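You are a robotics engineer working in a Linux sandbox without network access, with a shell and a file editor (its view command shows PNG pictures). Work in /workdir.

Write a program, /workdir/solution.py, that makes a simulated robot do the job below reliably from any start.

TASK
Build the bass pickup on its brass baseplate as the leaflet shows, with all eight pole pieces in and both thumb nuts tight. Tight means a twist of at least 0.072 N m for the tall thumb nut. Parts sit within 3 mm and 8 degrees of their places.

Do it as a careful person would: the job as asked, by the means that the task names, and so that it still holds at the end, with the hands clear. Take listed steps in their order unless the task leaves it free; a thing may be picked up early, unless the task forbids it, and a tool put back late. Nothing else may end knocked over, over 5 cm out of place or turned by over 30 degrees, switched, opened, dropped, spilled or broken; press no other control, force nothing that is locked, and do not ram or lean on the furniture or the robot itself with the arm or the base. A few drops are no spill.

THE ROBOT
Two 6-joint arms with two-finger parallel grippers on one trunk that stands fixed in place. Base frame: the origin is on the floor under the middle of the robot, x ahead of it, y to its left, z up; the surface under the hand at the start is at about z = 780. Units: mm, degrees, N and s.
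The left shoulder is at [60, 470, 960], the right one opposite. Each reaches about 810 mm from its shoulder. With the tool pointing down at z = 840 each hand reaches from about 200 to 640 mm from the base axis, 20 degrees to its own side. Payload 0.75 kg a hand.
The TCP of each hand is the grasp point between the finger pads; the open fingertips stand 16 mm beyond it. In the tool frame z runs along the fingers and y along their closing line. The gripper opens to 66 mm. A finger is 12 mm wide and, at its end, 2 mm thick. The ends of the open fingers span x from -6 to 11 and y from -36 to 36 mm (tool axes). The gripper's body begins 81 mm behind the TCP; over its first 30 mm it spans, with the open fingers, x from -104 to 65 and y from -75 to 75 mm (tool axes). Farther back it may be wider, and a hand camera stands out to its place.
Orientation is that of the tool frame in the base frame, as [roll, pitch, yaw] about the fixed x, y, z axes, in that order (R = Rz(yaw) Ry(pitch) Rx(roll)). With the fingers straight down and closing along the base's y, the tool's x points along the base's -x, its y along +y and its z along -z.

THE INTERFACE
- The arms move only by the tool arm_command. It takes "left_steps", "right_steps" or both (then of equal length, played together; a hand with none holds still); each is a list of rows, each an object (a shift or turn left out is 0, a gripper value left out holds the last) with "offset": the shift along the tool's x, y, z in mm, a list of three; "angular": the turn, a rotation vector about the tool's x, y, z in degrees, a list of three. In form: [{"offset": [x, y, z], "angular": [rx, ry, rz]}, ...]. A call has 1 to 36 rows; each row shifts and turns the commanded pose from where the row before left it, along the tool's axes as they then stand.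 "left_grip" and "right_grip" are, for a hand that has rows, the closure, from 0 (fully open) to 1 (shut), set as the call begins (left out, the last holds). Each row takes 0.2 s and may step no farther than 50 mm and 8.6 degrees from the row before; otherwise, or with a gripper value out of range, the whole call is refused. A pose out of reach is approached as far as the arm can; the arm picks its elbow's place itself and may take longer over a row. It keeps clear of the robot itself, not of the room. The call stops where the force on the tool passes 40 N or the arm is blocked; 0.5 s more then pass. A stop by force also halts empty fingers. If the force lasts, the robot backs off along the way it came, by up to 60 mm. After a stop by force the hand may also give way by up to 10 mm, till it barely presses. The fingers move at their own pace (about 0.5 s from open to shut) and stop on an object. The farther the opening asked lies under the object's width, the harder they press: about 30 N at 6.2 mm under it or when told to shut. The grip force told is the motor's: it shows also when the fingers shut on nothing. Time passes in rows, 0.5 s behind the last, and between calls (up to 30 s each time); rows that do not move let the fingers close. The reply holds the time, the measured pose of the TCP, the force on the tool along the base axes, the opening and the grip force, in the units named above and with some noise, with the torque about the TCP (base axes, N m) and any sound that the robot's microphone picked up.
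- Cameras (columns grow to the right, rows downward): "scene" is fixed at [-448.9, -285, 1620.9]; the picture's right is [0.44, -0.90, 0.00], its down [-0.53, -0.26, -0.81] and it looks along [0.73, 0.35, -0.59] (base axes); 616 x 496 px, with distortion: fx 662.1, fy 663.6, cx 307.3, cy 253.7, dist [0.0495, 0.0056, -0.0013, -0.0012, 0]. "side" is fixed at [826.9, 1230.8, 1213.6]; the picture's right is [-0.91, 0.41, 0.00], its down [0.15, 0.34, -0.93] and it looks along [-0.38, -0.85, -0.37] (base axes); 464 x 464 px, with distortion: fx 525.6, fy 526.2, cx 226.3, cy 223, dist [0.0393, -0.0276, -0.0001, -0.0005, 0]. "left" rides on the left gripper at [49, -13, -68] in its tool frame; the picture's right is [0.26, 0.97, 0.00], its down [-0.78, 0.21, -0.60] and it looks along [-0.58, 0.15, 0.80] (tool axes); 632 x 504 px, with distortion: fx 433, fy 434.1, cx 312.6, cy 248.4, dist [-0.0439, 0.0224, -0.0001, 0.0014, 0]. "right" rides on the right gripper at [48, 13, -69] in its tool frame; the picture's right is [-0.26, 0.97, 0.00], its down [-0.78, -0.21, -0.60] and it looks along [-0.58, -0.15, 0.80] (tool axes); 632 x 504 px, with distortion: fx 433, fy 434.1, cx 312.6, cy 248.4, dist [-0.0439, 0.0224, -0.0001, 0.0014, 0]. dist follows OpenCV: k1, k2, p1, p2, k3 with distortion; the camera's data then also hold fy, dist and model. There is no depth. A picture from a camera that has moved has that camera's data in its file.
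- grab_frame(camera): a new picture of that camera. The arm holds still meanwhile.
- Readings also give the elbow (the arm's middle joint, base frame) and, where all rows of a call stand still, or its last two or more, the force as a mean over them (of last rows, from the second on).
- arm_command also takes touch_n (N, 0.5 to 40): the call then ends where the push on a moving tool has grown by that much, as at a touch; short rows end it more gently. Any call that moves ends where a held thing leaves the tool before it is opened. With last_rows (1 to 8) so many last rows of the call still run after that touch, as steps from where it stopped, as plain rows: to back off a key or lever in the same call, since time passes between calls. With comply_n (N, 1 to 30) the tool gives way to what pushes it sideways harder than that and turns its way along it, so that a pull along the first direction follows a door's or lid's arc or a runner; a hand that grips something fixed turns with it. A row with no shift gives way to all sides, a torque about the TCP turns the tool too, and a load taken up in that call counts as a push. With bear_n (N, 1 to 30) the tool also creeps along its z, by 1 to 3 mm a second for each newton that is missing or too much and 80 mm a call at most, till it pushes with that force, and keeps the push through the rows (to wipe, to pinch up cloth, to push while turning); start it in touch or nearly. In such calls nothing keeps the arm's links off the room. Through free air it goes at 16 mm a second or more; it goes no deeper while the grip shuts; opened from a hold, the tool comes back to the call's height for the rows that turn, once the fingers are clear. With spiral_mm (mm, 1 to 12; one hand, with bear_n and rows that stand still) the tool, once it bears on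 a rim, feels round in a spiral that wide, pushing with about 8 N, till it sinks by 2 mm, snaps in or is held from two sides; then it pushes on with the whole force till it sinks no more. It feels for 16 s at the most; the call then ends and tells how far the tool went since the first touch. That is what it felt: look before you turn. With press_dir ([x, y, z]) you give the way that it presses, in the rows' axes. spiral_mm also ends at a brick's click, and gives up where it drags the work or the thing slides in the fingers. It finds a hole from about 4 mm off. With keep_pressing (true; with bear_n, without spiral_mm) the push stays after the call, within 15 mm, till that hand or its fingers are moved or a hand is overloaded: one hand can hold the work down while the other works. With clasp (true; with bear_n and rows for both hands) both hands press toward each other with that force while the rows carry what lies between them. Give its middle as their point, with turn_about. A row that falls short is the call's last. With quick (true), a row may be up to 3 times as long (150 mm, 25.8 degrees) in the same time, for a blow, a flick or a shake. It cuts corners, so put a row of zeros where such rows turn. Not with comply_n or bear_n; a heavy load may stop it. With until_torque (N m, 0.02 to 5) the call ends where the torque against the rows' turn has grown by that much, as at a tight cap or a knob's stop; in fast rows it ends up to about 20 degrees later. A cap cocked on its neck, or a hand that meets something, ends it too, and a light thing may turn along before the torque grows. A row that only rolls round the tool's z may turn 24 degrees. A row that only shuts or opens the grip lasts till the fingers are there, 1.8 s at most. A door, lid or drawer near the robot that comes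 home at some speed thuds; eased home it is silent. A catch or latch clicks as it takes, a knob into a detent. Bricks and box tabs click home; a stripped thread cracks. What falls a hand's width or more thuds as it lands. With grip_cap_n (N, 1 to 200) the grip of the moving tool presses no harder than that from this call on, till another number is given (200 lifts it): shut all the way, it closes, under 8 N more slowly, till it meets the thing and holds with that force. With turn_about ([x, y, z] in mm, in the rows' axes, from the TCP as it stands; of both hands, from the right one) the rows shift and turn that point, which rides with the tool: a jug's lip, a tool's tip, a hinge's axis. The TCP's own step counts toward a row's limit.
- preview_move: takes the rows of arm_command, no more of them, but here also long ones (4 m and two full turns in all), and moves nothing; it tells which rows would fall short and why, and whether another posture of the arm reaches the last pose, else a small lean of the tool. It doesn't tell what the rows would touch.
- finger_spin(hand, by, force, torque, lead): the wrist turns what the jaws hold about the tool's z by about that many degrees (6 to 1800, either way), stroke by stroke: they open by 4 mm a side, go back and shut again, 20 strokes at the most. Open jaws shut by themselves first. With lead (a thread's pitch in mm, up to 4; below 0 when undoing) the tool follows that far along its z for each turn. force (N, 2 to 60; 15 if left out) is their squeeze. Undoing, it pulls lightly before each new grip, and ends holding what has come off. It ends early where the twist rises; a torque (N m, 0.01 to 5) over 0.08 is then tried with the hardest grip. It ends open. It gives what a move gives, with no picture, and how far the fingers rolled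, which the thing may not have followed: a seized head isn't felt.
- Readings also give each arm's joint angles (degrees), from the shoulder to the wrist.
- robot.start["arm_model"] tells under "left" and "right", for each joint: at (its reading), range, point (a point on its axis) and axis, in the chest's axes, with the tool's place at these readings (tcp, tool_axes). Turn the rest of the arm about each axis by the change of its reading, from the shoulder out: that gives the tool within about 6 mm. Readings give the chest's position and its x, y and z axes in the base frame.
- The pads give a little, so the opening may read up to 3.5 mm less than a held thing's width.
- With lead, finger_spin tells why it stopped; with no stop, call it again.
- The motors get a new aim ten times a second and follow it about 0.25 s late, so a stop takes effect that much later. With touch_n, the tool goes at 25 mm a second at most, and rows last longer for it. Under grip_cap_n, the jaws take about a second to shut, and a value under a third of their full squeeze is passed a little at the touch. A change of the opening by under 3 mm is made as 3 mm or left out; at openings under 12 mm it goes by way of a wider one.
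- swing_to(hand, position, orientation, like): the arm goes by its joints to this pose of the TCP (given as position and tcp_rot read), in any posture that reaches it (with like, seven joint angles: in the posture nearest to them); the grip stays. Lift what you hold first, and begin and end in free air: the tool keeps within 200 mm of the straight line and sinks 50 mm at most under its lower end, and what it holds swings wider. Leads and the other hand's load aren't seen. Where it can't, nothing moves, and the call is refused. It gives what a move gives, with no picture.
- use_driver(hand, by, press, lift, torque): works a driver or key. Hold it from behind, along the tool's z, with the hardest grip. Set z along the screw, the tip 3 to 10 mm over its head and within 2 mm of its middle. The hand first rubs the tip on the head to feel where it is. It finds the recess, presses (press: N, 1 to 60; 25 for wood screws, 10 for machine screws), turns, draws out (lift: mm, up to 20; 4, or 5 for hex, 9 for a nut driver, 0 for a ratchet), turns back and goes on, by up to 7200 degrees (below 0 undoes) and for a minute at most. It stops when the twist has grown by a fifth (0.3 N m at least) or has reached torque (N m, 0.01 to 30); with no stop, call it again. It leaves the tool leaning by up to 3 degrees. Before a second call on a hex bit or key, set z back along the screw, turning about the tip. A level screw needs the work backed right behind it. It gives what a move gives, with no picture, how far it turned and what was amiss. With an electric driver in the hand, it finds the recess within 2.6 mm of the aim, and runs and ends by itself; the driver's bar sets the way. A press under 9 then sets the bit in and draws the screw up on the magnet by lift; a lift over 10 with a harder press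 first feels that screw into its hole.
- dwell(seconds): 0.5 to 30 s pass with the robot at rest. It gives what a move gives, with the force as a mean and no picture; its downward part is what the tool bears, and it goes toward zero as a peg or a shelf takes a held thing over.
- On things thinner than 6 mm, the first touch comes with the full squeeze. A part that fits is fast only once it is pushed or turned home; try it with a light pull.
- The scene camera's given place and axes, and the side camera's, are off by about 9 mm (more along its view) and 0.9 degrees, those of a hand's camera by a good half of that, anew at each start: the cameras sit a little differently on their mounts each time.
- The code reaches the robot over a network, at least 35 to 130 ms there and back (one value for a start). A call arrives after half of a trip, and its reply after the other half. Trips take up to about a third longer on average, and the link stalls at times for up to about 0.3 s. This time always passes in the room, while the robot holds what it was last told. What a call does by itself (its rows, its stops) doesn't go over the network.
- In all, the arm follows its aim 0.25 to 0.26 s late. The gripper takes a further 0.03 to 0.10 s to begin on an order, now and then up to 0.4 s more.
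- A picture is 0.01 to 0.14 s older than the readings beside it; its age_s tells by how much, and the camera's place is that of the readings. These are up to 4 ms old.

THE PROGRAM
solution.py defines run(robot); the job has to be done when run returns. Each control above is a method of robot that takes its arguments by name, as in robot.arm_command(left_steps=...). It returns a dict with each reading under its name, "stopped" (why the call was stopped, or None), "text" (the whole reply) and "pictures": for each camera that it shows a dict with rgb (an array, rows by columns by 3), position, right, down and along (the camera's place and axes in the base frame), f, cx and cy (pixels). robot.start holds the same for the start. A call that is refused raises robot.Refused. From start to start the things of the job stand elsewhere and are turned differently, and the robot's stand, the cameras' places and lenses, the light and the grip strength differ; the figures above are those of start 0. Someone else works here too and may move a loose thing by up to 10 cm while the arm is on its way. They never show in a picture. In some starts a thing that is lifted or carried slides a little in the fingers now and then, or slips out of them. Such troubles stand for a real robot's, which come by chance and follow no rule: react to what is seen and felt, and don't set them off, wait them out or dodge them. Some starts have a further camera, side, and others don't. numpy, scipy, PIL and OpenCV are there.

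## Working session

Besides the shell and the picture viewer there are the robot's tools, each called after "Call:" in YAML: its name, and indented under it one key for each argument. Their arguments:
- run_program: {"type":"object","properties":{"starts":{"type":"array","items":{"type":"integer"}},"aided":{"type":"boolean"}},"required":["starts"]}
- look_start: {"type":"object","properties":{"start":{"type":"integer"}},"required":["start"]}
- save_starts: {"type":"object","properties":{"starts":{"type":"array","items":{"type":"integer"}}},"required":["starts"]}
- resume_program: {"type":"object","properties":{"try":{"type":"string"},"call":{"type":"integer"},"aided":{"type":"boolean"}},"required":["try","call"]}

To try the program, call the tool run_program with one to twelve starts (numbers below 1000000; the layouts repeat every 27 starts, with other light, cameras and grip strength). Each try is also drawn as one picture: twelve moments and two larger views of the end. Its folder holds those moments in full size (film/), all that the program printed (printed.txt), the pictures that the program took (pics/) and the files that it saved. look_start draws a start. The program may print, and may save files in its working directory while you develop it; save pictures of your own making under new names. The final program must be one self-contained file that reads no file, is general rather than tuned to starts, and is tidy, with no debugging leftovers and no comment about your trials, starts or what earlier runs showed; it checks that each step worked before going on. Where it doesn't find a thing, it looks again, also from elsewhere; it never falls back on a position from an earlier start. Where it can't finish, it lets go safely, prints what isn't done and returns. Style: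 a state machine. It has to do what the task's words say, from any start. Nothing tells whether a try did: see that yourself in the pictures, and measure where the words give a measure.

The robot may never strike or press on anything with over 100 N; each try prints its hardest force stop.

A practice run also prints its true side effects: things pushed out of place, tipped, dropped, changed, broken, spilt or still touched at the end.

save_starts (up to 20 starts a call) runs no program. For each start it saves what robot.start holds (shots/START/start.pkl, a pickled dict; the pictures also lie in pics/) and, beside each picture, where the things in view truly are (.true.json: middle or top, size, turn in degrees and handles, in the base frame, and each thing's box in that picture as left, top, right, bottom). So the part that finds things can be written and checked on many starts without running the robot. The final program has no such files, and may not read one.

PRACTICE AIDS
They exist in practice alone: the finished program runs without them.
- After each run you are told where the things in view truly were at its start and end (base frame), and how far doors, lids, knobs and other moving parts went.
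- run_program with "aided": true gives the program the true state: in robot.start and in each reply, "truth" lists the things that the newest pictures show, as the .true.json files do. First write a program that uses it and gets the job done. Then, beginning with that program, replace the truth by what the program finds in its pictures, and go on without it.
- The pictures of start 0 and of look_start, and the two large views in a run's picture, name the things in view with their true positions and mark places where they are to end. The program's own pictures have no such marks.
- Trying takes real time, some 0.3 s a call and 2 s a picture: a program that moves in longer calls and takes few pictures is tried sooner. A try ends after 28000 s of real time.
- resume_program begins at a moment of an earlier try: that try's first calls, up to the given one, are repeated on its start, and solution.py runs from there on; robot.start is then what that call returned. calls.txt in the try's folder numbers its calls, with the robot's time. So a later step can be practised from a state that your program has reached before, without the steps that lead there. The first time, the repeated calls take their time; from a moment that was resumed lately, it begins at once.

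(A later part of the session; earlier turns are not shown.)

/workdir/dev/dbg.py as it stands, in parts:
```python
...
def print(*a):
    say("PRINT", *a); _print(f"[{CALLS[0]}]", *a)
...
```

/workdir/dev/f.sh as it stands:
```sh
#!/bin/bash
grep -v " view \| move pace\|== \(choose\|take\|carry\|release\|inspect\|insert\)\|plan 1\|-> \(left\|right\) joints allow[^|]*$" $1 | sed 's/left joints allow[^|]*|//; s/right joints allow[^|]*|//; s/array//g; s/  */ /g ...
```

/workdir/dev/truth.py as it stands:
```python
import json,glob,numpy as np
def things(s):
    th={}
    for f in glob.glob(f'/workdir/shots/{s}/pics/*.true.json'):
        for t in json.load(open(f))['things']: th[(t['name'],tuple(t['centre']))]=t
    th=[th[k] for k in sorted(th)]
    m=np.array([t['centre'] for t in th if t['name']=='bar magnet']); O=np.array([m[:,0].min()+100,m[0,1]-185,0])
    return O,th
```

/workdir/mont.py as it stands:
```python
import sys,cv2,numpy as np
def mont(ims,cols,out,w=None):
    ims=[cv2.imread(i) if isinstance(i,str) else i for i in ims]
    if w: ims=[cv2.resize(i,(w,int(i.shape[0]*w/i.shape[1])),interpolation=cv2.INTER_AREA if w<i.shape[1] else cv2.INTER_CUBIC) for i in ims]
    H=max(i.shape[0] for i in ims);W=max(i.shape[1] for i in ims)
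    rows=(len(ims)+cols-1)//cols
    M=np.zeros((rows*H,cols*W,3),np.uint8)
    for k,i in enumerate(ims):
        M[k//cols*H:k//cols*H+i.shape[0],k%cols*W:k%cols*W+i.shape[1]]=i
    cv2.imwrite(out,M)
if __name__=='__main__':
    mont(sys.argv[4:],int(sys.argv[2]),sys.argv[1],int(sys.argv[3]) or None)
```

```bash
cd /workdir && cat src/7_plan.py && cat src/4_arm.py
```

```text
# ---------------------------------------------------------------- planning

HOVER, STEP_COST, SWITCH_COST = 45.0, 4.0, 0.8
AXLE, NUT_OPEN, NUT_HELD = np.array([0.5, 0, PINCH[2]]), 22.0, 13.0
WAY_OUT = np.array([shift(z=-back) for back in (0, 5, 11, 20, 32, HOVER)])


def strain(arm, tools):
    """How awkward it is for an arm to work at each of these poses; inf where it cannot."""
    q = arm.joints(np.array([tools, tools @ WAY_OUT[-1], shift(z=HOVER) @ tools]))
    cost = (np.maximum(50 - q[..., 2], 0) / 12) ** 2 + (np.maximum(30 - q[..., 4], 0) / 12) ** 2 + (q[..., 3] / 80) ** 2 + (q[..., 5] / 190) ** 4
    return np.where(within_limits(q, 2).all(0), cost.mean(0) + (angle(tools[:, :3, 2], -Z) / 60) ** 2, np.inf)


class Grip:
    """A pose of the tool at a part, the opening it comes or goes with, and how far the part has to drop."""

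    def __init__(self, tool, width, opening, drop, cost):
        self.tool, self.width, self.opening, self.drop, self.cost = tool, width, opening, drop, cost


def clear_grip(room, arm, tool, width, drops, least):
    """The lowest and widest grip at which the hand keeps clear, or None."""
    def clear(drop, margin):
        q = arm.joints(shift(z=drop) @ tool @ WAY_OUT)
        cloud = hand_balls(min(width + 2 * margin, FULL_GAP))
        return np.isfinite(q).all() and all(room.arm_clearance(arm, some, cloud, least) >= least for some in (q[:1], q[1:]))

    if not clear(drops[-1], 2.4):
        return None
    drop = next(drop for drop in drops if clear(drop, 2.4))
    margin, cost = next(((use, cost) for test, use, cost in ((8, 6, 0), (5, 3.5, 0.4)) if clear(drop, test)), (2, 1))
    q, opening = arm.joints(shift(z=drop) @ tool), min(width + 2 * margin, FULL_GAP)
    body, fingers = room.arm_clearance(arm, q, BODY_BALLS, 8), room.arm_clearance(arm, q, hand_balls(opening), 1.5)
    return Grip(tool, width, opening, drop, cost + 0.2 * drop + (8 - body) / 4 + (1.5 - fingers) / 3)


class Site:
    """A pose at which a part is taken or put, and what each hold of each arm costs there.

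    The costs are lower bounds until a hold has been checked against the room.
    """

    def __init__(self, kind, holds, T, room, arms, part=None, seat=None, drop=0.0, least=0.2, cost=0.0):
        self.holds, self.T, self.room, self.arms, self.part, self.seat, self.least = holds, T, room, arms, part, seat, least
        self.drops = np.linspace(0, drop, 1 + int(drop / 0.7))
        self.tools = T @ kind.symmetries @ holds.poses[:, None]
        lowest = (self.tools[..., 2, :3] @ HAND_CORNERS.T).min(-1) + self.tools[..., 2, 3]
        possible = (lowest > carry(T, kind.shape.corners)[:, 2].min() - 12) & (holds.fits | (seat is None))[:, None]
        self.strains = np.full((len(arms), *possible.shape), np.inf)
        for strains, arm in zip(self.strains, arms):
            strains[possible] = strain(arm, self.tools[possible])
        self.strains += cost
        self.costs, self.grips = self.strains.min(2), {}

    def check(self, a, h):
        strains, best, cost = self.strains[a, h], None, np.inf
        for s in np.argsort(strains):
            if strains[s] + 0.3 >= cost:
                break
            grip = clear_grip(self.room, self.arms[a], self.tools[h, s], self.holds.widths[h], self.drops, self.least)
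            if grip and strains[s] + grip.cost < cost:
                best, cost = grip, strains[s] + grip.cost
        self.grips[a, h], self.costs[a, h] = best, cost


def cheapest(sites):
    """The site, arm and hold that cost least, or None."""
    while sites:
        site = min(sites, key=lambda s: (s.costs + s.holds.costs).min())
        step = np.unravel_index((site.costs + site.holds.costs).argmin(), site.costs.shape)
        if np.isinf(site.costs[step]):
            break
        if step in site.grips:
            return site, *step
        site.check(*step)
    return None


def staging_poses(kind, room, rests, count, rng):
    """Free places on the board where a part can be put down to be taken anew."""
    poses = []
    spots = grid((BOARD[0] + 20, BOARD[1] - 20, BOARD[2] + 20, BOARD[3] - 20), 5)
    for x, y in rng.permutation(spots):
        T = kind.resting(rests[len(poses) % len(rests)], np.array([[x, y, rng.uniform(0, 360), BOARD_Z]]))[0]
        footprint = carry(T, kind.balls[:, :3])[:, :2]
        if inside(BOARD, footprint, -8 if kind.round else 6).all() and not any(inside(g, footprint, 10).any() for g, _ in GROUNDS) \
                and room.clearance(balls(at_height(footprint, BOARD_Z + 12), 0), 11.9) >= 11.9:
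            poses.append(T)
        if len(poses) == count:
            break
    return poses


class Transfer:
    """One arm takes a part with a hold and, if that is planned, puts it at a target pose."""

    def __init__(self, start, a, h, end=None, cost=np.inf):
        self.part, self.arm, self.take, self.put = start.part, start.arms[a], start.grips[a, h], None
        self.target, self.seat, self.cost, self.makeshift = end and end.T, end and end.seat, cost, end is None


def first_transfer(sources, stages, goals, active):
    """The first step of the cheapest chain of transfers from a source by way of stages to a goal, or None."""
    sites, ends = sources + stages + goals, len(sources) + len(stages)
    extra = sources[0].holds.costs + STEP_COST + SWITCH_COST * np.array([[arm is not active] for arm in sources[0].arms])
    costs = np.array([(site.costs + extra / 2).ravel() for site in sites])
    edges = (costs[:, None] + costs).min(2)
    for _ in range(3000):
        to_go = np.r_[np.full(ends, np.inf), np.zeros(len(goals))]
        for _ in range(3):
            to_go[len(sources):ends] = (edges[len(sources):ends] + to_go).min(1, initial=np.inf)
        totals = (edges[:len(sources)] + to_go).min(1)
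        if np.isinf(totals.min()):
            return None
        chain, steps = [totals.argmin()], []
        while chain[-1] < ends:
            chain.append((edges[chain[-1]] + to_go).argmin())
            steps.append(np.unravel_index((costs[chain[-2]] + costs[chain[-1]]).argmin(), extra.shape))
        unchecked = [(k, step) for i, step in enumerate(steps) for k in chain[i:i + 2] if step not in sites[k].grips]
        if not unchecked:
            note("plan", len(steps), round(totals.min(), 1))  #dev
            return Transfer(sites[chain[0]], *steps[0], sites[chain[1]], totals.min())
        k, step = min(unchecked, key=lambda u: len(sources) <= u[0] < ends)
        sites[k].check(*step)
        costs[k] = (sites[k].costs + extra / 2).ravel()
        edges[k] = edges[:, k] = (costs[k] + costs).min(1)
    return None


def free_seats(kind, parts):
    """The seats that may be filled next. The near coil goes first, so that the far one can slant in beside it."""
    free = [k for k in range(len(kind.seats)) if not any(part.kind is kind and part.seat == k for part in parts)]
    return free[:1] if kind is COIL else free


def plan_take(kind, parts, room_without, arms, active, rng, whim=0.0):
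    """The next transfer that brings a loose part of this kind nearer to a free seat, or None. A whim varies the choice.

    Where no regular hold will do, the part is brought out by a makeshift one, or what lies near it or near its seat is moved away.
    """
    def sources(some, makeshift=False):
        tables = [part.kind.makeshifts if makeshift else part.kind.holds for part in some]
        return [Site(part.kind, holds, part.T, room_without(part), arms, part, cost=whim * rng.random((len(arms), len(holds.costs), 1)))
                for part, holds in zip(some, tables)]

    loose = [part for part in parts if part.seat is None]
    wanted = [part for part in loose if part.kind is kind]
    room, starts = room_without(None), sources(wanted)
    goals = [Site(kind, kind.holds, kind.seats[k], room, arms, seat=k, drop=kind.drop) for k in free_seats(kind, parts)]
    transfer = first_transfer(starts, [], goals, active)
    if (transfer is None or transfer.cost > 3 * STEP_COST) and cheapest(starts):
        rests = [UPRIGHT, ON_SIDE, ON_SIDE, ON_SIDE] if kind.round else [UPRIGHT]
        stages = [Site(kind, kind.holds, T, room, arms) for T in staging_poses(kind, room, rests, 100, rng)]
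        transfer = first_transfer(starts, stages, goals, active)
    if transfer is None:
        open_seat = cheapest(goals)
        spots = [part.centre for part in wanted] if open_seat else [kind.centre(goal.T) for goal in goals]
        near = [part for part in loose if any(part.distance(spot) < kind.radius + 25 for spot in spots)]
        step = open_seat and cheapest(sources(wanted, True)) or cheapest(sources(near)) or cheapest(sources(near, True))
        transfer = step and Transfer(*step)
    return transfer


def plan_put(transfer, held, width, parts, room, rng):
    """Settles how a part is put down, now that it is known how it sits in the fingers. Tells whether it can be."""
    kind, holds = transfer.part.kind, Holds([(inverse(held), width, 0, True)])

    def site(T, seat=None, drop=2.0, cost=0.0):
        return Site(kind, holds, T, room, [transfer.arm], seat=seat, drop=drop, least=-0.6, cost=cost)

    if transfer.seat is not None:
        best = cheapest([site(kind.seats[k], k, 1.15 * kind.drop, 2.0 * (k != transfer.seat)) for k in free_seats(kind, parts)])
    else:
        best = transfer.target is not None and cheapest([site(transfer.target)])
    if not best:
        rolls = (0, 90, 90) if kind.round else (0,) if kind is COVER else (0, -25, 25, -48, 48)
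        places = staging_poses(kind, room, turn(X, rolls), 100, rng)
        best = cheapest([site(T, drop=5.0, cost=25 * (1 - np.abs(T[2, :3]).max()) + np.hypot(T[0, 3] + 40, T[1, 3] / 3) / 30) for T in places])
    if best:
        transfer.target, transfer.seat, transfer.put = best[0].T, best[0].seat, best[0].grips[best[1:]]
    return bool(best)


def plan_strokes(nut, room, arms, active):
    """An arm, its pose in the middle of a stroke round a nut, and the stroke's span; None if no arm can get at it.

    A loose nut is taken by its top, which leaves room for long strokes; a snug one deeper. The hand leans no more than
    its reach demands: jaws that are canted, or change their cant in a stroke, lever the baseplate out of its frame.
    """
    rolls, best, least = turn(Z, np.arange(-60, 61, 6)), None, np.inf
    heights, axle, haste, longest = ((810.5, 813, 815.5), PINCH - 0.6 * X, 15, 8) if nut.snug else ((815.5,), AXLE, 60, 20)
    for lean, height, arm, yaw in itertools.product(range(13), heights, arms, (-90, 90)):
        point, outlay = np.r_[nut.T[:2, 3], height], (lean / 5) ** 2 + (height - heights[0]) / 3 + SWITCH_COST * (arm is not active)
        R = turn(unit(np.cross(point - arm.base()[:3, 3], Z)), lean) @ turn(Z, yaw) @ DOWN @ rolls
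        tools = pose(R, point - R @ axle)
        q, cants = arm.joints(np.array([tools, tools @ WAY_OUT[-1]])), 90 - angle(R[:, :, 1], Z)
        if outlay + haste / longest > least:
            continue
        free = [reached and room.arm_clearance(arm, at, hand_balls(NUT_OPEN), 1) >= 1 for at, reached in zip(q[0], within_limits(q, 2).all(0))]
        for a, b in itertools.combinations(range(len(rolls)), 2):
            if 6 <= b - a <= longest and all(free[a:b + 1]):
                some = cants[a:b + 1]
                cost = outlay + (np.abs(some).max() / 4) ** 2 + (np.ptp(some) / 2) ** 2 + haste / (b - a) + (30 / q[0, a, 2]) ** 2
                if cost < least:
                    best, least = (arm, line(tools[a], tools[b], 3)[1], 6.0 * (b - a)), cost
    return best

# ---------------------------------------------------------------- arms

ELBOW, FOREARM, TOOL = np.array([59.55, 0.0, 300.0]), 300.0, 199.7
LOWEST, HIGHEST = np.array([-150, -95, 27, -165, 12, -170]), np.array([150, 66, 170, 165, 121, 170])
DOWN = np.diag([-1.0, 1.0, -1.0])

# The joints' softness: masses (kg) at elbow, wrist and tool; degrees of sag and of play, fixed and per N m.
MASSES = np.array([0.819, 0.828, 0.343])
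SAG, PLAY, PLAY_UNDER_LOAD = np.array([[0, 0.165, 0.11, 1.1, 0.85, 0], [0.2, 0, 0, 0.13, 0.17, 0.17], [0, 0.115, 0.11, 0, 0, 0]])

# What calibration finds, and how large it usually is: the joints' zeros, the place of the
# shoulder relative to the bench, the place of the camera on the hand.
ERROR_SIZES = np.array([0.7, 0.7, 0.7, 2, 2, 2, 20, 20, 4, 0.4, 0.4, 0.7, 3.5, 3.5, 3.5, 0.8, 0.8, 0.8])
UNMODELLED = np.diag(np.repeat([0.25, 0.06], 3) ** 2)

# The least that waist, shoulder and elbow must turn (degrees per mm of a run-up) for friction to hold steady.
LEAST_RATES = np.array([0.028, 0.03, 0.07])
STILL, ROLL = np.zeros(6), np.eye(6)[5]


def links(q):
    """Elbow, wrist and tool pose in the shoulder's frame."""
    upper = turn(Z, q[..., 0]) @ turn(Y, q[..., 1])
    fore = upper @ turn(Y, q[..., 2] - 90)
    hand = fore @ turn(X, q[..., 3]) @ turn(Y, q[..., 4]) @ turn(X, q[..., 5]) @ turn(Y, 90)
    elbow = upper @ ELBOW
    wrist = elbow + FOREARM * fore[..., 0]
    return elbow, wrist, pose(hand, wrist + TOOL * hand[..., 2])


def forward(q):
    return links(q)[2]


def backward(T):
    """Joint angles for tool poses in the shoulder's frame, elbow up; nan where there are none."""
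    x, y, z = np.moveaxis(T[..., :3, 3] - TOOL * T[..., :3, 2], -1, 0)
    upper, bend, span = np.linalg.norm(ELBOW), np.arctan2(ELBOW[0], ELBOW[2]), np.sqrt(x * x + y * y + z * z)
    with np.errstate(invalid="ignore"):
        rise = np.arctan2(z, np.hypot(x, y)) + np.arccos((upper ** 2 + span ** 2 - FOREARM ** 2) / (2 * upper * span))
        fold = np.arccos((span ** 2 - upper ** 2 - FOREARM ** 2) / (2 * upper * FOREARM))
    waist, shoulder, elbow = np.degrees([np.arctan2(y, x), np.pi / 2 - rise - bend, fold + bend])
    M = turn(Y, 90 - shoulder - elbow) @ turn(Z, -waist) @ T[..., :3, :3] @ turn(Y, -90)
    wrist = np.degrees([np.arctan2(M[..., 1, 0], -M[..., 2, 0]), np.arccos(np.clip(M[..., 0, 0], -1, 1)),
                        np.arctan2(M[..., 0, 1], M[..., 0, 2])])
    return np.stack([waist, shoulder, elbow, *wrist], -1)


def within_limits(q, margin=0.0):
    return ((q >= LOWEST + margin) & (q <= HIGHEST - margin)).all(-1)


def line(A, B, n):
    """n poses evenly spaced from A to B."""
    return np.array([nudge(A, part * difference(A, B)) for part in np.linspace(0, 1, n)])


def slopes(poses, x):
    """How the poses made by a function of x change with each element of x."""
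    here = poses(x)
    return np.stack([difference(here, poses(x + step)) for step in 1e-3 * np.eye(len(x))], -1) * 1e3


def lag(q, ways):
    """How far weight and friction leave the joints from their commands when they move these ways (1, 0 or -1)."""
    elbow, wrist, tool = links(np.vstack([q, q + 0.01 * np.eye(6)]))
    energy = np.c_[elbow[:, 2], wrist[:, 2], tool[:, 2, 3]] @ MASSES * 9.81e-3
    torque = (energy[0] - energy[1:]) / np.radians(0.01)
    return SAG * torque - ways * (PLAY + PLAY_UNDER_LOAD * np.abs(torque))


class Arm:
    """One arm: its calibration against the bench, and moves that allow for its joints' friction."""

    def __init__(self, robot, hand, origin):
        self.robot, self.hand = robot, hand
        self.side = {"left": -1, "right": 1}[hand]
        self.signs = np.array([self.side, 1, 1, self.side, 1, self.side])
        self.shoulder = shift(60, -470 * self.side, 960)
        self.anchor, self.engaged = shift(*-origin) @ self.shoulder, np.eye(3)
        along = unit(np.array([-48, -12.8 * self.side, 66.8]))
        right = unit(np.cross(along, Z))
        self.nominal_mount = pose(np.c_[right, np.cross(along, right), along], (48, 12.8 * self.side, -69.1))
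        self.errors, self.covariance, self.sightings = np.zeros(18), np.diag(ERROR_SIZES ** 2), []
        self.trim, self.first_view = np.eye(4), View(robot.start["pictures"][hand])
        self.read(robot.start)
        self.lose_aim()

    def read(self, reply):
        """Takes the joint angles from a reply, refined by the tool pose that it tells."""
        def reading(name):
            return np.array(reply[f"{self.hand}_{name}"], float)

        q = reading("joint angles")[[0, 1, 3, 4, 5, 6]] * self.signs
        told = pose(Rotation.from_euler("xyz", reading("tcp_rot"), degrees=True).as_matrix(), reading("position"))
        weights = np.repeat([0.3, 0.9], 3)
        system = np.vstack([slopes(forward, q) * weights[:, None], np.eye(6)])
        miss = np.r_[difference(self.shoulder @ forward(q), told) * weights, np.zeros(6)]
        self.q = q + np.linalg.lstsq(system, miss, rcond=None)[0]
        self.gap, self.reply = float(reading("finger_gap")), reply

    # Where the arm truly is.

    def base(self, errors=None):
        errors = self.errors if errors is None else errors
        return nudge(self.anchor, errors[6:12])

    @property
    def mount(self):
        return nudge(self.nominal_mount, self.errors[12:])

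    def tool(self, q=None):
        return self.trim @ self.base() @ forward((self.q if q is None else q) + self.errors[:6])

    def joints(self, T):
        return backward(inverse(self.trim @ self.base()) @ T) - self.errors[:6]

    def cameras(self, q, errors):
        """Poses of the camera in the bench frame or, where q is nan, on the tool."""
        tools = self.base(errors) @ forward(np.nan_to_num(q) + errors[:6])
        return np.where(np.isnan(q[..., :1, None]), np.eye(4), tools) @ nudge(self.nominal_mount, errors[12:])

    def doubt(self, q, slack):
        """Covariance of the camera's pose, if the board may have slid by about slack."""
        J = slopes(lambda errors: self.cameras(q, errors), self.errors)
        slid = slack * slopes(lambda x: nudge(np.eye(4), x * [1, 1, 0, 0, 0, 0.15]) @ self.cameras(q, self.errors), np.zeros(6))
        return J @ self.covariance @ J.T + slid @ slid.T + UNMODELLED

    def calibrate(self):
        q, seen, weights = map(np.array, zip(*self.sightings))
        prior = np.diag(ERROR_SIZES ** -2.0)
        for damping in (1e-4, 0.01, 0.05):
            miss, J = difference(self.cameras(q, self.errors), seen), slopes(lambda e: self.cameras(q, e), self.errors)
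            trust = 1 / (1 + damping * np.einsum("ni,nij,nj->n", miss, weights, miss))
            weighted = np.swapaxes(J, 1, 2) @ weights * trust[:, None, None]
            self.covariance = np.linalg.inv(prior + (weighted @ J).sum(0))
            self.errors = self.errors + self.covariance @ ((weighted @ miss[..., None]).sum(0)[:, 0] - prior @ self.errors)

    def locate(self, view, shape, others=(), slack=0.0):
        """Sets a view's pose from the calibration and a fixed shape that it shows; gives the sighting, if any."""
        view.T, view.mount, doubt = self.cameras(view.q, self.errors), self.mount, self.doubt(view.q, slack)
        margin = 1 + 2 * np.sqrt(self.covariance.diagonal()[12:15].max())
        trace = view.trace(shape, np.eye(4), others, margin=margin)
        view.share = 0
        if len(trace) < 20:
            return None
        levers = view.leverage(trace, view.eye)
        reach = 3 * np.sqrt(((levers @ doubt) * levers).sum(1).mean())
        guesses = [np.eye(4)] + (bench_guesses(view, 2 * int(min(reach, 100) / 2 + 5)) if reach > 9 and shape is BENCH else [])
        reaches = [r for r in (16, 10, 6) if r < 1.5 * reach] + [4, 2.5, 2]
        prior = np.linalg.inv(doubt)
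        fit = max((fit_pose([view], shape, T, prior, reaches, others, np.eye(4), view.eye, margin) for T in guesses),
                  key=lambda f: f.merit)
        view.share = fit.met / (fit.seen + 5)
        if fit.share < 0.5 or fit.met < 20:
            return None
        expected, view.T = view.T, inverse(fit.T) @ view.T
        information = fit.information + 1e-3 * prior
        alone = nudge(view.T, np.linalg.solve(information, prior @ difference(expected, view.T)))
        return view.q, alone, np.linalg.inv(np.linalg.inv(information) + UNMODELLED)

    def foresee(self, q):
        """A view with the pose that the camera would have at these joint angles, the fingers open."""
        view = copy.copy(self.first_view)
        view.T, view.mount, view.fingers = self.cameras(q, self.errors), self.mount, OPEN_FINGERS
        return view

    def picture(self):
        view = View(self.robot.grab_frame(camera=self.hand)["pictures"][self.hand])
        view.q, view.arm, view.fingers = self.q, self, finger_hulls(self.gap)
        return view

    def learn(self, view, sighting):
        """Improves the calibration by a sighting, and trims it to agree with this latest view."""
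        if sighting:
            self.sightings.append(sighting)
            self.calibrate()
        view.mount, self.trim = self.mount, view.T @ inverse(self.cameras(self.q, self.errors))
        note("view", view, sighting is not None)  #dev

    def slide(self, motion):
        """Allows for a motion of the room relative to the board."""
        self.anchor = motion @ self.anchor
        self.sightings = [(q, seen if np.isnan(q[0]) else motion @ seen, weight) for q, seen, weight in self.sightings]

    def find_fingers(self, views):
        """Learns where the camera is on the hand from pictures that all show the open fingers."""
        view = copy.copy(views[0])
        view.image = np.percentile([v.image for v in views], 70, axis=0).astype(np.float32)
        view.q, view.fingers = np.full(6, np.nan), []
        sighting = self.locate(view, finger_shape(FULL_GAP))
        if sighting:
            self.sightings.append(sighting)
            self.calibrate()
        return sighting is not None

    # Moves. The aim is the commanded pose in the shoulder's frame; it is only guessed after a stop or a push.

    def lose_aim(self):
        self.aim, self.guessed = forward(self.q), True

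    def take_aim(self):
        """If the aim is only guessed, tells the arm to stay where it is. This is done in free air."""
        if self.guessed:
            self.aim = forward(self.q - lag(self.q, STILL))
            T = self.shoulder @ self.aim
            self.read(self.robot.swing_to(hand=self.hand, position=T[:3, 3].tolist(),
                                          orientation=Rotation.from_matrix(T[:3, :3]).as_euler("xyz", degrees=True).tolist(),
                                          like=np.insert(backward(self.aim) * self.signs, 2, 0).tolist()))
            self.guessed = False

    def steps_to(self, aims):
        """The rows that lead through commanded poses, one for each or more where they lie far apart."""
        reached, steps = self.aim, []
        for aim in aims:
            step = difference(reached, aim)
            for goal in line(reached, aim, int(max(np.linalg.norm(step[:3]) / 48, np.linalg.norm(step[3:]) / 8.4)) + 2)[1:]:
                step = difference(np.eye(4), inverse(reached) @ goal)
                steps.append(np.r_[step[:3].round(1), step[3:].round(2)])
                reached = reached @ nudge(np.eye(4), steps[-1])
        return steps

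    def play(self, steps, gap=None, **options):
        """Plays rows. Tells whether they all ran."""
        if gap is not None:
            options[f"{self.hand}_grip"] = float(np.clip(1 - gap / FULL_GAP, 0, 1))
        for some in (steps[first:first + 36] for first in range(0, len(steps), 36)):
            rows = [{"offset": step[:3].tolist(), "angular": step[3:].tolist()} for step in some]
            self.read(self.robot.arm_command(**{f"{self.hand}_steps": rows}, **options))
            for step in some:
                self.aim = self.aim @ nudge(np.eye(4), step)
            short = any("out of reach" in name for name in self.reply) or np.linalg.norm((self.aim - forward(self.q))[:3, 3]) > 40
            if self.reply["stopped"] or short or "bear_n" in options:
                self.lose_aim()
                return not (self.reply["stopped"] or short)
        note("sent", self)  #dev
        return True

    def send(self, aims, **options):
        if not self.play(self.steps_to(aims), **options):
            raise Setback(f"the {self.hand} arm was stopped: {self.reply['stopped'] or 'it fell short'}")

    def follow(self, path, pace=40.0, **options):
        """Goes through closely spaced joint angles at about pace mm a row, easing in and out."""
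        behind = np.nan_to_num(self.q - backward(self.aim))
        poses = forward(path)
        steps = difference(poses[:-1], poses[1:])
        lengths = np.maximum(np.linalg.norm(steps[:, :3], axis=1) / pace, np.linalg.norm(steps[:, 3:], axis=1) / min(7.8, pace / 2))
        gone = np.r_[0, np.cumsum(lengths + 1e-6)]
        strides = np.r_[0.5, np.ones(int(np.ceil(max(gone[-1] - 1.3, 0)))), 0.55, 0.25]
        knots = np.stack([np.interp(np.cumsum(strides) / strides.sum() * gone[-1], gone, column) for column in path.T], 1)
        ways, before, commands = np.zeros(6), self.q, []
        for knot in knots:
            moving = np.abs(knot - before) > 0.03
            ways, before = np.where(moving, np.sign(knot - before), ways), np.where(moving, knot, before)
            if not commands:
                commands.append(self.q - 0.8 * lag(self.q, ways) - 0.2 * behind)
            commands.append(knot - lag(knot, ways))
        self.send(forward(np.array(commands)), **options)
        note("move", self, path[-1], ways, pace)  #dev

    def through(self, poses, pace=12.0, **options):
        """Goes from pose to pose in straight lines."""
        corners = [self.tool(), *poses]
        path = self.joints(np.vstack([corners[:1]] + [line(a, b, 7)[1:] for a, b in zip(corners, corners[1:])]))
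        if not np.isfinite(path).all():
            raise Setback(f"the {self.hand} arm cannot reach along its way")
        self.follow(path, pace, **options)

    def glide(self, shifts):
        """Shifts the aim by each of these vectors (bench axes, from where it is) without turning it."""
        self.send(pose(self.aim[:3, :3], self.aim[:3, 3] + np.array(shifts) @ self.base()[:3, :3]))

    def misses(self, T, points):
        """From where points of the tool are to where they are at pose T."""
        return carry(T, points) - carry(self.tool(), points)

    def engage(self, T, way, side):
        """Chooses which way the big joints are to turn on a run-up along way, and gives its slanted direction."""
        q = self.joints(T)
        levers = self.base()[:3, :3] @ (links(q + 0.01 * np.eye(6)[:3])[1] - links(q)[1]).T * 100
        signs = np.array(list(itertools.product((-1, 1), repeat=3)))
        leads = (signs * np.maximum(signs * np.linalg.solve(levers, way), LEAST_RATES)) @ levers.T
        leads /= np.maximum(leads @ way, 0.1)[:, None]
        best = (np.linalg.norm(leads - way, axis=1) + 0.3 * (leads - way) @ unit(side)).argmin()
        self.engaged = levers * signs[best]
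        return leads[best]

    def advance(self, T, way, points=PINCH[None]):
        """Makes and gives a short step along way to pose T, in which no big joint has to turn back."""
        weights = np.eye(3) - 0.6 * np.outer(way, way)
        step = self.engaged @ nnls(weights @ self.engaged, weights @ self.misses(T, points).mean(0))[0]
        self.glide([step])
        return step

    def home(self, T, way, tolerance, side, points=PINCH[None], tries=4):
        """Brings points of the tool to where they are at pose T, coming along way and, if free to, a little from side.

        The joints follow small corrections only while they keep turning the same way, so these are
        made during a run-up. That is repeated if it ends too far off.
        """
        if not within_limits(self.joints(T), -2):
            raise Setback(f"the {self.hand} arm cannot reach its goal")
        self.take_aim()
        lead, handle, bias = self.engage(T, way, side), shift(*points.mean(0)), np.zeros(6)
        for attempt in range(tries):
            stages = [shift(*-back * lead) @ T for back in (21, 14, 7.5, 4.5, 2, 0)]
            self.through([nudge(stage @ handle, bias) @ inverse(handle) for stage in stages[:3]], 9)
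            bias += 0.7 * difference(self.tool() @ handle, stages[2] @ handle)
            for stage in stages[3:]:
                self.advance(stage, way, points)
            off = np.linalg.norm(np.cross(self.misses(T, points), way), axis=1).max()
            note("home", self, T, way, points, lead, off)  #dev
            if self.misses(T, points).mean(0) @ way > 4.5:
                raise Setback(f"something is in the way of the {self.hand} hand")
            if off < tolerance * (1 + attempt / 4):
                break

    def rise(self, height, way=Z):
        self.through([shift(*height * way) @ self.tool()])

    def feel(self, width):
        """Presses down and feels round for a hole."""
        self.play([STILL, STILL], bear_n=6, spiral_mm=width, press_dir=(-self.tool()[2, :3]).round(3).tolist())

    def grip(self, gap):
        self.send([self.aim], gap=gap)

    def roll(self, degrees, pace, gap, aims=(), **options):
        """Sets the jaws, moves to the aims and rolls the tool about its axis at pace degrees a row."""
        n = 1 + int(abs(degrees) / pace)
        return self.play([STILL, *self.steps_to(aims), *[ROLL * round(degrees / n, 2)] * n], gap, **options)

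    def twist(self, degrees):
        """Rolls the tool a little and gives the torque that then resists."""
        self.play([ROLL * degrees, STILL, STILL])
        return -np.dot(self.reply[f"{self.hand}_wrist_torque"], self.tool()[:3, 2])
```

```bash
cd /workdir && ls runs/022_start75 | head -20; dev/f.sh runs/022_start75/log.txt 220 | awk -F'[][]' '$2>=25 && $2<=40' | head -40; cat dev/dbg.py | head -120
```

```text
calls.txt
film
film.png
log.pkl
log.txt
pics
printed.txt
solution.py
[26] 49s route 0.2 0.0 21 21
[28] 52s route 0.2 0.0 21 21
[30] 58s route 0.2 0.0 21 21
[32] 60s stock {}
[32] 60s == approach magnet [-100.31 184.84 801.91] left seat 0 lean 8 open 12.0/24.0 cpu 45
[32] 60s route 0.2 0.0 21 21
[33] 94s route 0.2 16.0 21 21
[35] 101s seen magnet [-100.31 184.84 801.91] [ 0.17 0.29 -0.02] 0 deg 0.83/122
[39] 105s home [ 0.3 -0.16 -0.33] [-0.1 -0.08 0.15] lead [-0.15 0.06 -0.01] off 0.32

# ---- dev overlay
import pickle, time, traceback, base64, zlib, io
np.set_printoptions(suppress=True, linewidth=220, precision=2)
LOG, TEXT, CALLS, T0, NOW = [], [], [0], time.time(), [0.0]
STARTS = {(384.5, 402.7, 1034.2): 0, (378.2, 174.0, 998.7): 1, (350.3, 408.3, 1103.3): 2, (335.7, 108.7, 998.5): 3, (364.7, 328.1, 1092.6): 4, (324.1, 264.6, 1128.6): 5, (322.2, 144.9, 1061.2): 6, (353.6, 363.4, 1064.6): 7, (273.5, 93.0, 1068.0): 8, (340.4, 92.3, 998.2): 9, (369.9, 193.3, 1027.2): 10, (369.8, 192.9, 998.6): 11, (325.0, 262.9, 1124.5): 12, (322.1, 145.0, 1037.5): 13, (345.3, 360.6, 1105.2): 14, (332.9, 346.5, 1104.3): 15, (260.5, 126.4, 1096.5): 16, (333.5, 115.8, 1024.0): 17, (316.3, 371.0, 1071.1): 18, (328.1, 131.0, 1047.3): 19, (308.6, 324.4, 1125.9): 20, (325.8, 135.7, 998.8): 21, (270.8, 101.2, 1075.1): 22, (332.8, 118.7, 1038.8): 23, (276.9, 84.1, 1080.5): 24,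 (395.6, 290.2, 1080.4): 25, (340.4, 241.7, 1067.8): 26, (367.2, 464.7, 1025.6): 27, (262.8, 120.3, 1071.3): 28, (360.5, 420.3, 1045.3): 29, (343.3, 79.2, 997.9): 30, (334.5, 250.0, 1079.1): 31, (413.6, 329.3, 1035.9): 32, (322.1, 144.5, 998.6): 33, (384.5, 372.3, 1073.9): 34, (339.6, 94.4, 997.6): 35, (326.0, 135.6, 998.8): 36, (322.0, 145.2, 998.8): 37, (324.7, 138.5, 998.5): 38, (414.2, 355.7, 1077.4): 39}
def which(robot): return min(STARTS.items(), key=lambda kv: np.linalg.norm(np.array(kv[0]) - robot.start["left_position"]))[1]
class Counted:
    def __init__(self, robot): self._r, self.start, self.Refused = robot, robot.start, robot.Refused
    def __getattr__(self, name):
        def call(**kw):
            r = getattr(self._r, name)(**kw); CALLS[0] += 1; NOW[0] = r.get("time_s", NOW[0])
            if r.get("truth") and name == "grab_frame": LOG.append(("truth", CALLS[0], r["truth"]))
            if name not in ("arm_command", "grab_frame", "swing_to") or r.get("stopped") or "sound" in r.get("text", "") or "out of reach" in r.get("text", "") or set(kw) & {"bear_n", "until_torque", "touch_n"}:
                say(name, {k: v for k, v in kw.items() if "steps" not in k}, "->", " | ".join(l for l in r["text"].splitlines() if not l.startswith(("left_", "right_", "chest", "time_s", "truth")))[:500])
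            return r
        return call
def say(*a):
    TEXT.append(f"[{CALLS[0]}] {NOW[0]:.0f}s " + " ".join(map(str, a)))
def slim(view):
    return dict(call=view.call, hand=view.arm.hand, T=view.T, mount=view.mount, q=view.q, gap=view.gap, focal=view.focal, centre=view.centre, lens=view.lens)
def force(arm):
    r, h = arm.reply, arm.hand
    return f"F{np.array(r[h + '_wrist_force'])} gap {arm.gap} g {r[h + '_grip_force']}"
def truths(job, name, near=None):
    t = next((t[2] for t in LOG[::-1] if t[0] == "truth"), [])
    c = [(np.array(x["centre"]) - job.origin, x["yaw"], x["tilt"]) for x in t if name in x["name"]]
    return min(c, key=lambda c: np.linalg.norm(c[0] - near), default=None) if near is not None else c
def note(what, *a):
    if what == "view":
        v = a[0]; v.call, v.gap = CALLS[0], v.arm.gap
        LOG.append(("view", CALLS[0], slim(v)))
        say(f"view {v.arm.hand} ok={a[1]} share={getattr(v,'share',-1):.2f} trim={difference(v.arm.cameras(v.q, v.arm.errors), v.T)}")
    elif what == "state":
        job, state = a; name, t = state.__name__, job.transfer; JOB[:] = [job]
        say("==", name, *((t.part.kind.name, t.part.centre, t.arm.hand, "seat", t.seat, "makeshift" * t.makeshift, "lean %.0f" % angle(t.take.tool[:3, 2], -Z), "open %.1f/%.1f" % (t.take.width, t.take.opening), "cpu %.0f" % time.process_time()) if name == "approach" else ()))
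        if name == "approach": LOG.append(("parts", CALLS[0], [(p.kind.name, p.T, p.seat) for p in job.parts], t.take.tool))
        HOOK(job, name)
    elif what == "sent":
        arm = a[0]; LOG.append(("sent", CALLS[0], arm.hand, arm.aim, arm.q, arm.tool(), arm.gap, arm.reply[arm.hand + "_wrist_force"]))
    elif what == "move":
        arm, q, ways, pace = a; say(f"  move pace {pace} miss {difference(arm.tool(), arm.tool(q))}")
    elif what == "home":
        arm, T, way, points, lead, off = a; say("home", arm.misses(T, points).mean(0), difference(arm.tool(), T)[3:], "lead", lead - way, "off %.2f" % off)
    elif what == "keep":
        LOG.append((a[0], CALLS[0]) + a[1:])
    elif what == "stock":
        job = a[0]; say("stock", {k.name: n for k, n in job.missing().items() if n}); LOG.append(("stock", CALLS[0], [(p.kind.name, p.T, p.seat) for p in job.parts]))
    elif what == "held":
        name, before, fit, hand, arm = a; LOG.append(("held", CALLS[0], name, before, inverse(hand) @ fit.T))
        say("held", name, difference(shift(*PINCH), inverse(hand) @ fit.T @ inverse(before) @ shift(*PINCH)), f"{fit.share:.2f}/{fit.seen}", force(arm))
    elif what == "seen":
        part, found = a; LOG.append(("seen", CALLS[0], part.kind.name, part.T, found[0].T if found else part.T))
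        say("seen", part.kind.name, part.centre, *((found[0].centre - part.centre, "%.0f deg" % np.linalg.norm(difference(part.T, part.kind.nearest(found[0].T, part.T))[3:]), f"{found[0].fit.share:.2f}/{found[0].fit.seen}") if found else ("NONE",)))
    elif what == "seated":
        part, best, first = a; LOG.append(("seen", CALLS[0], part.kind.name, part.T, best.T))
        say("seated", part.kind.name, part.seat, difference(part.T, best.T), f"{best.share:.2f}/{best.seen} first {first.share:.2f}", "truth", truths(JOB[0], part.kind.name.split()[-1], part.centre))
    elif what == "put":
        t = a[0]; say("put seat", t.seat, t.target[:3, 3], "up", t.target[2, :3], "lean %.0f open %.1f drop %.1f" % (angle(t.put.tool[:3, 2], -Z), t.put.opening, t.put.drop))
    elif what == "stroke":
        job = a[0]; arm, middle, span = job.strokes
        say("stroke %.0f" % job.rolled(), "total %.0f" % job.nut.turned, arm.misses(middle @ pose(turn(Z, job.rolled() - span / 2)), AXLE[None])[0], force(arm), *["twist %.2f" % t for t in a[1:]], *(["truth", truths(job, "nut", job.nut.centre)] if LOG[-1][0] == "view" else []))
    elif what == "miss":
        say(a[0], a[1], force(a[2]))
    elif what in ("candidate", "states"):
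        pass
    else:
        say(what, *a)
JOB = []
def HOOK(job, name): pass
_print = print
def print(*a):
    say("PRINT", *a); _print(f"[{CALLS[0]}]", *a)
def run(robot):
    try:
        experiment(Counted(robot))
    except Exception:
        _print(traceback.format_exc()[-900:]); say(traceback.format_exc())
    pickle.dump(LOG, open("log.pkl", "wb")); open("log.txt", "w").write("\n".join(TEXT) + "\n")
    _print("calls", CALLS[0], "t %.0f" % NOW[0], "cpu %.0f" % time.process_time(), "wall %.0f" % (time.time() - T0))
```

```bash
cd /workdir && cat dev/d2.py; cat runs/022_start75/printed.txt | head -40; cat > /tmp/st.py <<'E'
import pickle, numpy as np, sys
np.set_printoptions(suppress=True, precision=1, linewidth=200)
L=pickle.load(open(f'runs/{sys.argv[1]}/log.pkl','rb'))
for e in L:
    if e[0]=='stock':
        print('stock',e[1])
        for n,T,s in e[2]:
            if n in('pole piece','thumb nut'): print('  ',n,T[:3,3],T[:3,2].round(2),s)
t=[e for e in L if e[0]=='truth']
seen={}
for e in t:
    if e[1]<33:
        for x in e[2]: seen[x['name']]=x
for k,x in seen.items(): print(k,x['centre'],x['yaw'],x['tilt'])
E
python /tmp/st.py 022_start75
```

```text
exec(open('dev/load.py').read())
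NAMES={'magnet':'bar magnet','coil':'pickup coil','pole piece':'pole piece','cover':'pickup cover','thumb nut':'tall thumb nut'}
V='-v' in sys.argv
for run in [a for a in sys.argv[1:] if a[0]!='-']:
    s=int(run.split('start')[1]); O,th=things(s if s<40 else s%27)
    C=[]
    def note(w,*a):
        if w=='candidate': C.append(a)
        elif V: print(w,*a)
    views=[getview(run,d) for d in [e for e in getlog(run) if e[0]=='survey'][0][2]]
    t=time.process_time(); P=find_parts(views,{k:len(k.seats) for k in ORDER},ZONE,[]); print('==',run,len(views),'views',len(P),'parts, cpu %.1f'%(time.process_time()-t))
    def near(name,c):
        t=min([t for t in th if t['name']==NAMES[name]],key=lambda t:np.linalg.norm(t['centre']-O-c)); return t,c-(t['centre']-O)
    for k in ORDER:
        ds=[near(k.name,p.centre)[1] for p in P if p.kind is k]
        good=[];bad=[]
        for name,c,ax,seen,share,g,steel in C:
            free=True; tag='%.2f/%d'%(share,seen)+('g%.2f/%d'%(g,steel) if k.round else '')
            if name!=k.name: continue
            t,d=near(name,c); took=any(np.allclose(p.centre,c) for p in P); tilt=angle(ax,Z)
            terr=abs(tilt-t['tilt']) if k in (NUT,COVER) else min(abs(tilt-t['tilt']),abs(180-tilt-t['tilt']))
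            ok=np.linalg.norm(d)<2.5 and terr<6
            if took and ok: good.append(tag)
            elif took: print('   WRONG',name,c,d,'tilt %.0f vs %d'%(tilt,t['tilt']),tag)
            elif not ok: bad.append(tag+('*' if np.linalg.norm(d)<20 else ''))
            if V: print('      ',name,c,d,'tilt %.0f/%d'%(tilt,t['tilt']),tag,took)
        print('  ',k.name,'max %.1f'%np.abs(ds).max(initial=0),'MISSING' if len(good)<len(k.seats) else '',*good,'| rivals',*bad[:4])
[416] a pole piece is not where it should be
[516] a pole piece is not where it should be
[547] setback in insert: something is in the way of the right hand
[590] setback in insert: something is in the way of the left hand
[611] a pole piece is not where it should be
[661] setback in carry: there is no place for the thumb nut
[662] setback in carry: there is no place for the thumb nut
[663] setback in carry: there is no place for the thumb nut
[664] setback in carry: there is no place for the thumb nut
[665] setback in carry: there is no place for the thumb nut
[666] setback in carry: there is no place for the thumb nut
[667] setback in carry: there is no place for the thumb nut
[668] setback in carry: there is no place for the thumb nut
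[669] setback in carry: there is no place for the thumb nut
[674] Not done: 1 x pole piece not fitted, 1 x cover not fitted, 2 x thumb nut not fitted
calls 674 t 1065 cpu 188 wall 2212
stock 32
   thumb nut [ 78.3   6.7 801.2] [ 0.5 -0.9  0. ] None
   thumb nut [ 98.6 -18.5 783.9] [-0.5  0.4  0.8] None
   pole piece [-138.1  -82.1  780.4] [-0.  0.  1.] None
   pole piece [ 44.2  95.9 792.3] [-0. -0.  1.] None
   pole piece [-59.  -34.1 792.4] [-0. -0.  1.] None
   pole piece [ -12.  -154.1  792.3] [-0. -0.  1.] None
   pole piece [  86.1 -216.1  792.3] [ 0. -0.  1.] None
   pole piece [ 70.4  53.  792.1] [-0. -0.  1.] None
   pole piece [ 29.3 206.5 796.8] [ 0.5 -0.9  0. ] None
   pole piece [ -93.7 -290.4  784.9] [ 0.1  1.  -0. ] None
stock 427
   pole piece [ 12.6  27.7 802. ] [ 0. -0.  1.] 7
   pole piece [-11.   27.6 802. ] [-0.  0.  1.] 3
   pole piece [-11.3   8.4 802. ] [-0.  0.  1.] 2
   pole piece [-10.4 -28.7 802. ] [ 0. -0.  1.] 0
   pole piece [ 13.1 -28.8 802. ] [-0. -0.  1.] 4
   pole piece [-10.2 -10.7 802. ] [ 0. -0.  1.] 1
   pole piece [ 29.3 206.5 796.8] [ 0.5 -0.9  0. ] None
   thumb nut [ 78.3   6.7 801.2] [ 0.5 -0.9  0. ] None
   thumb nut [ 99.9  -0.6 783.4] [-0.6 -0.2  0.8] None
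   pole piece [ 13.4  17.2 819.8] [ 0.1 -1.   0. ] None
stock 528
   pole piece [ 12.6  27.7 802. ] [ 0. -0.  1.] 7
   pole piece [-11.   27.6 802. ] [-0.  0.  1.] 3
   pole piece [-11.3   8.4 802. ] [-0.  0.  1.] 2
   pole piece [-10.4 -28.7 802. ] [ 0. -0.  1.] 0
   pole piece [ 13.1 -28.8 802. ] [-0. -0.  1.] 4
   pole piece [-10.2 -10.7 802. ] [ 0. -0.  1.] 1
   pole piece [ 12.5 -11.6 802. ] [-0. -0.  1.] 5
   pole piece [ 10.9   8.8 802. ] [-0.  0.  1.] 6
   thumb nut [ 78.4   6.7 801.3] [ 0.5 -0.9  0. ] None
   thumb nut [  9.3  13.5 837.3] [-0.  0. -1.] None
stock 622
   pole piece [ 12.4  28.1 802. ] [-0. -0.  1.] 7
   pole piece [-10.3  28.4 802. ] [ 0. -0.  1.] 3
   pole piece [-11.2   9.4 802. ] [-0. -0.  1.] 2
   pole piece [-10.8 -28.7 802. ] [ 0. -0.  1.] 0
   pole piece [ 12.2 -29.  802. ] [0. 0. 1.] 4
   pole piece [-11.3  -9.4 802. ] [ 0. -0.  1.] 1
   pole piece [ 12.1 -10.3 802. ] [-0. -0.  1.] 5
   thumb nut [ 10.2  13.5 837.9] [ 0.  0. -1.] None
   thumb nut [ 78.4   6.5 801.3] [ 0.5 -0.8  0. ] None
stock 647
   pole piece [ 12.4  28.1 802. ] [-0. -0.  1.] 7
   pole piece [-10.3  28.4 802. ] [ 0. -0.  1.] 3
   pole piece [-11.2   9.4 802. ] [-0. -0.  1.] 2
   pole piece [-10.8 -28.7 802. ] [ 0. -0.  1.] 0
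   pole piece [ 12.2 -29.  802. ] [0. 0. 1.] 4
   pole piece [-11.3  -9.4 802. ] [ 0. -0.  1.] 1
   pole piece [ 12.1 -10.3 802. ] [-0. -0.  1.] 5
   thumb nut [ 78.2   6.4 801.3] [ 0.5 -0.8  0. ] None
   thumb nut [ 10.3  13.1 838. ] [ 0.  0. -1.] None
   pole piece [-143.4 -252.   780. ] [-0.  0.  1.] None
bar magnet [375.0, 215.0, 801.0] -90.0 0
pickup coil [327.0, 90.0, 798.0] -16.0 0
pole piece [337.0, -250.0, 785.0] 1.0 90
pickup cover [470.0, -155.0, 804.0] -90.0 0
tall thumb nut [468.0, 227.0, 800.0] -149.0 90
pickup leaflet [410.0, 550.0, 913.0] -97.0 0
pickup baseplate [430.0, 30.0, 800.0] -90.0 0
pickup work board [410.0, 30.0, 789.0] -90.0 0Traceback (most recent call last):
  File "/tmp/st.py", line 14, in <module>
    for k,x in seen.items(): print(k,x['centre'],x['yaw'],x['tilt'])
                                                 ~^^^^^^^
KeyError: 'yaw'
```

```bash
cd /workdir && cat dev/load.py | head -60; OPENBLAS_NUM_THREADS=1 timeout 500 python -u dev/d2.py 022_start75 -v 2>&1 | grep -v "magnet\|coil\|cover" | head -90
```

```text
import sys,pickle,json,time,glob,os
sys.path[:0]=['/workdir','/workdir/dev']
for f in sorted(glob.glob('/workdir/src/*.py')): exec(compile(open(f).read(),f,'exec'))
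from mont import mont
from truth import things
np.set_printoptions(suppress=True,linewidth=220,precision=2)
def note(*a): pass
import functools
@functools.lru_cache(None)
def getlog(run): return pickle.load(open(f'/workdir/runs/{run}/log.pkl','rb'))
@functools.lru_cache(None)
def picfiles(run):
    fs=sorted(glob.glob(f"/workdir/runs/{run}/pics/*.png"),key=lambda f:int(os.path.basename(f).split('_')[0]))
    return dict(zip([e[1] for e in getlog(run) if e[0]=='view'][::-1],fs[::-1]))
def getview(run,d):
    f=picfiles(run)[d['call']]
    v=View(dict(rgb=cv2.imread(f)[...,::-1],f=d['focal'][0],fy=d['focal'][1],cx=d['centre'][0],cy=d['centre'][1],dist=d['lens'],right=d['T'][:3,0],down=d['T'][:3,1],along=d['T'][:3,2],position=d['T'][:3,3]))
    v.mount,v.fingers,v.q,v.gap,v.call=d['mount'],finger_hulls(d['gap']),d['q'],d['gap'],d['call']; return v
def draw(v,items,scale=1,crop=None,exact=True):
    o,size=np.zeros(2),np.array(v.rgb.shape[1::-1])
    if crop is not None: o=v.project(np.array(crop[0],float))-crop[1]; size=np.array([2*crop[1]]*2)
    im=cv2.warpAffine(np.ascontiguousarray(v.rgb[...,::-1]),np.c_[np.eye(2)*scale,-o*scale],tuple((size*scale).astype(int)),flags=cv2.INTER_CUBIC)
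    for k,(s,T) in enumerate(items):
        for u in v.trace(s,T,exact=exact).pixels: cv2.circle(im,tuple(((u-o)*scale).round().astype(int)),0 if scale<2 else 1,(0,0,255) if s is BENCH else (0,255,0),-1)
    return im
states thumb nut 3426 3426
states thumb nut 3426 3426
states thumb nut 3426 61668
states thumb nut 529 9522
states thumb nut 529 9522
states thumb nut 529 9522
states pole piece 4252 4252
states pole piece 4252 38268
== 022_start75 13 views 15 parts, cpu 28.8
       pole piece [ 44.15  95.94 802.33] [ 0.15 -0.06  0.33] tilt 0/0 0.84/512g0.52/234 True
       pole piece [-58.97 -34.05 802.39] [ 0.03 -0.05  0.39] tilt 0/0 0.83/508g0.52/247 True
       pole piece [ -12.01 -154.07  802.33] [-0.01 -0.07  0.33] tilt 0/0 0.79/491g0.53/246 True
       pole piece [-138.07  -82.14  790.38] [-0.07 -0.14  0.38] tilt 0/0 0.83/551g0.70/295 True
       pole piece [  86.11 -216.12  802.3 ] [ 0.11 -0.12  0.3 ] tilt 0/0 0.77/424g0.56/249 True
       pole piece [ 70.37  52.97 802.14] [ 0.37 -0.03  0.14] tilt 0/0 0.84/353g0.53/161 True
   WRONG pole piece [ 34.43 197.95 796.8 ] [ -9.57 101.95  -5.2 ] tilt 90 vs 0 0.62/253g0.63/417
       pole piece [ 34.43 197.95 796.8 ] [ -9.57 101.95  -5.2 ] tilt 90/0 0.62/253g0.63/417 True
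       pole piece [-143.21 -252.06  790.16] [-0.21 -0.06  0.16] tilt 0/0 0.86/250g0.48/108 False
       pole piece [ -93.49 -280.43  784.85] [-0.49 -0.43 -0.15] tilt 90/90 0.67/221g0.62/378 False
       pole piece [ 33.24 201.97 801.94] [-10.76 105.97  -0.06] tilt 0/0 0.54/253g0.46/192 False
       pole piece [ 43.13 193.2  796.8 ] [-0.87 97.2  -5.2 ] tilt 90/0 0.42/273g0.51/442 False
       pole piece [ -93.09 -280.4   784.89] [-0.09 -0.4  -0.11] tilt 90/90 0.73/223g0.59/384 True
   pole piece max 101.9 MISSING 0.84/512g0.52/234 0.83/508g0.52/247 0.79/491g0.53/246 0.83/551g0.70/295 0.77/424g0.56/249 0.84/353g0.53/161 0.73/223g0.59/384 | rivals 0.54/253g0.46/192 0.42/273g0.51/442
       thumb nut [ 37.94 197.22 800.86] [-0.06  0.22  0.86] tilt 90/90 0.68/355g0.64/794 False
       thumb nut [ 83.91  -2.78 801.16] [-0.09  0.22  1.16] tilt 90/90 0.80/607g0.64/853 True
       thumb nut [ 83.71  -2.72 801.11] [-0.29  0.28  1.11] tilt 90/90 0.61/509g0.66/851 False
       thumb nut [ 35.74 200.91 800.9 ] [-2.26  3.91  0.9 ] tilt 90/90 0.62/364g0.59/794 False
   WRONG thumb nut [ 93.26 -13.59 792.16] [  9.26 -10.59  -7.84] tilt 41 vs 90 0.53/363g0.71/791
       thumb nut [ 93.26 -13.59 792.16] [  9.26 -10.59  -7.84] tilt 41/90 0.53/363g0.71/791 True
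       thumb nut [ 82.41  -3.49 800.94] [-1.59 -0.49  0.94] tilt 90/90 0.55/582g0.61/954 False
       thumb nut [ 35.46 198.57 802.92] [-2.54  1.57  2.92] tilt 180/90 0.45/483g0.55/671 False
       thumb nut [ 92.67 -13.21 792.41] [  8.67 -10.21  -7.59] tilt 123/90 0.44/468g0.64/944 False
       thumb nut [ 95.37  -9.57 793.31] [11.37 -6.57 -6.69] tilt 121/90 0.49/586g0.51/650 False
   thumb nut max 10.6 MISSING 0.80/607g0.64/853 | rivals 0.62/364g0.59/794* 0.45/483g0.55/671* 0.44/468g0.64/944* 0.49/586g0.51/650*
```

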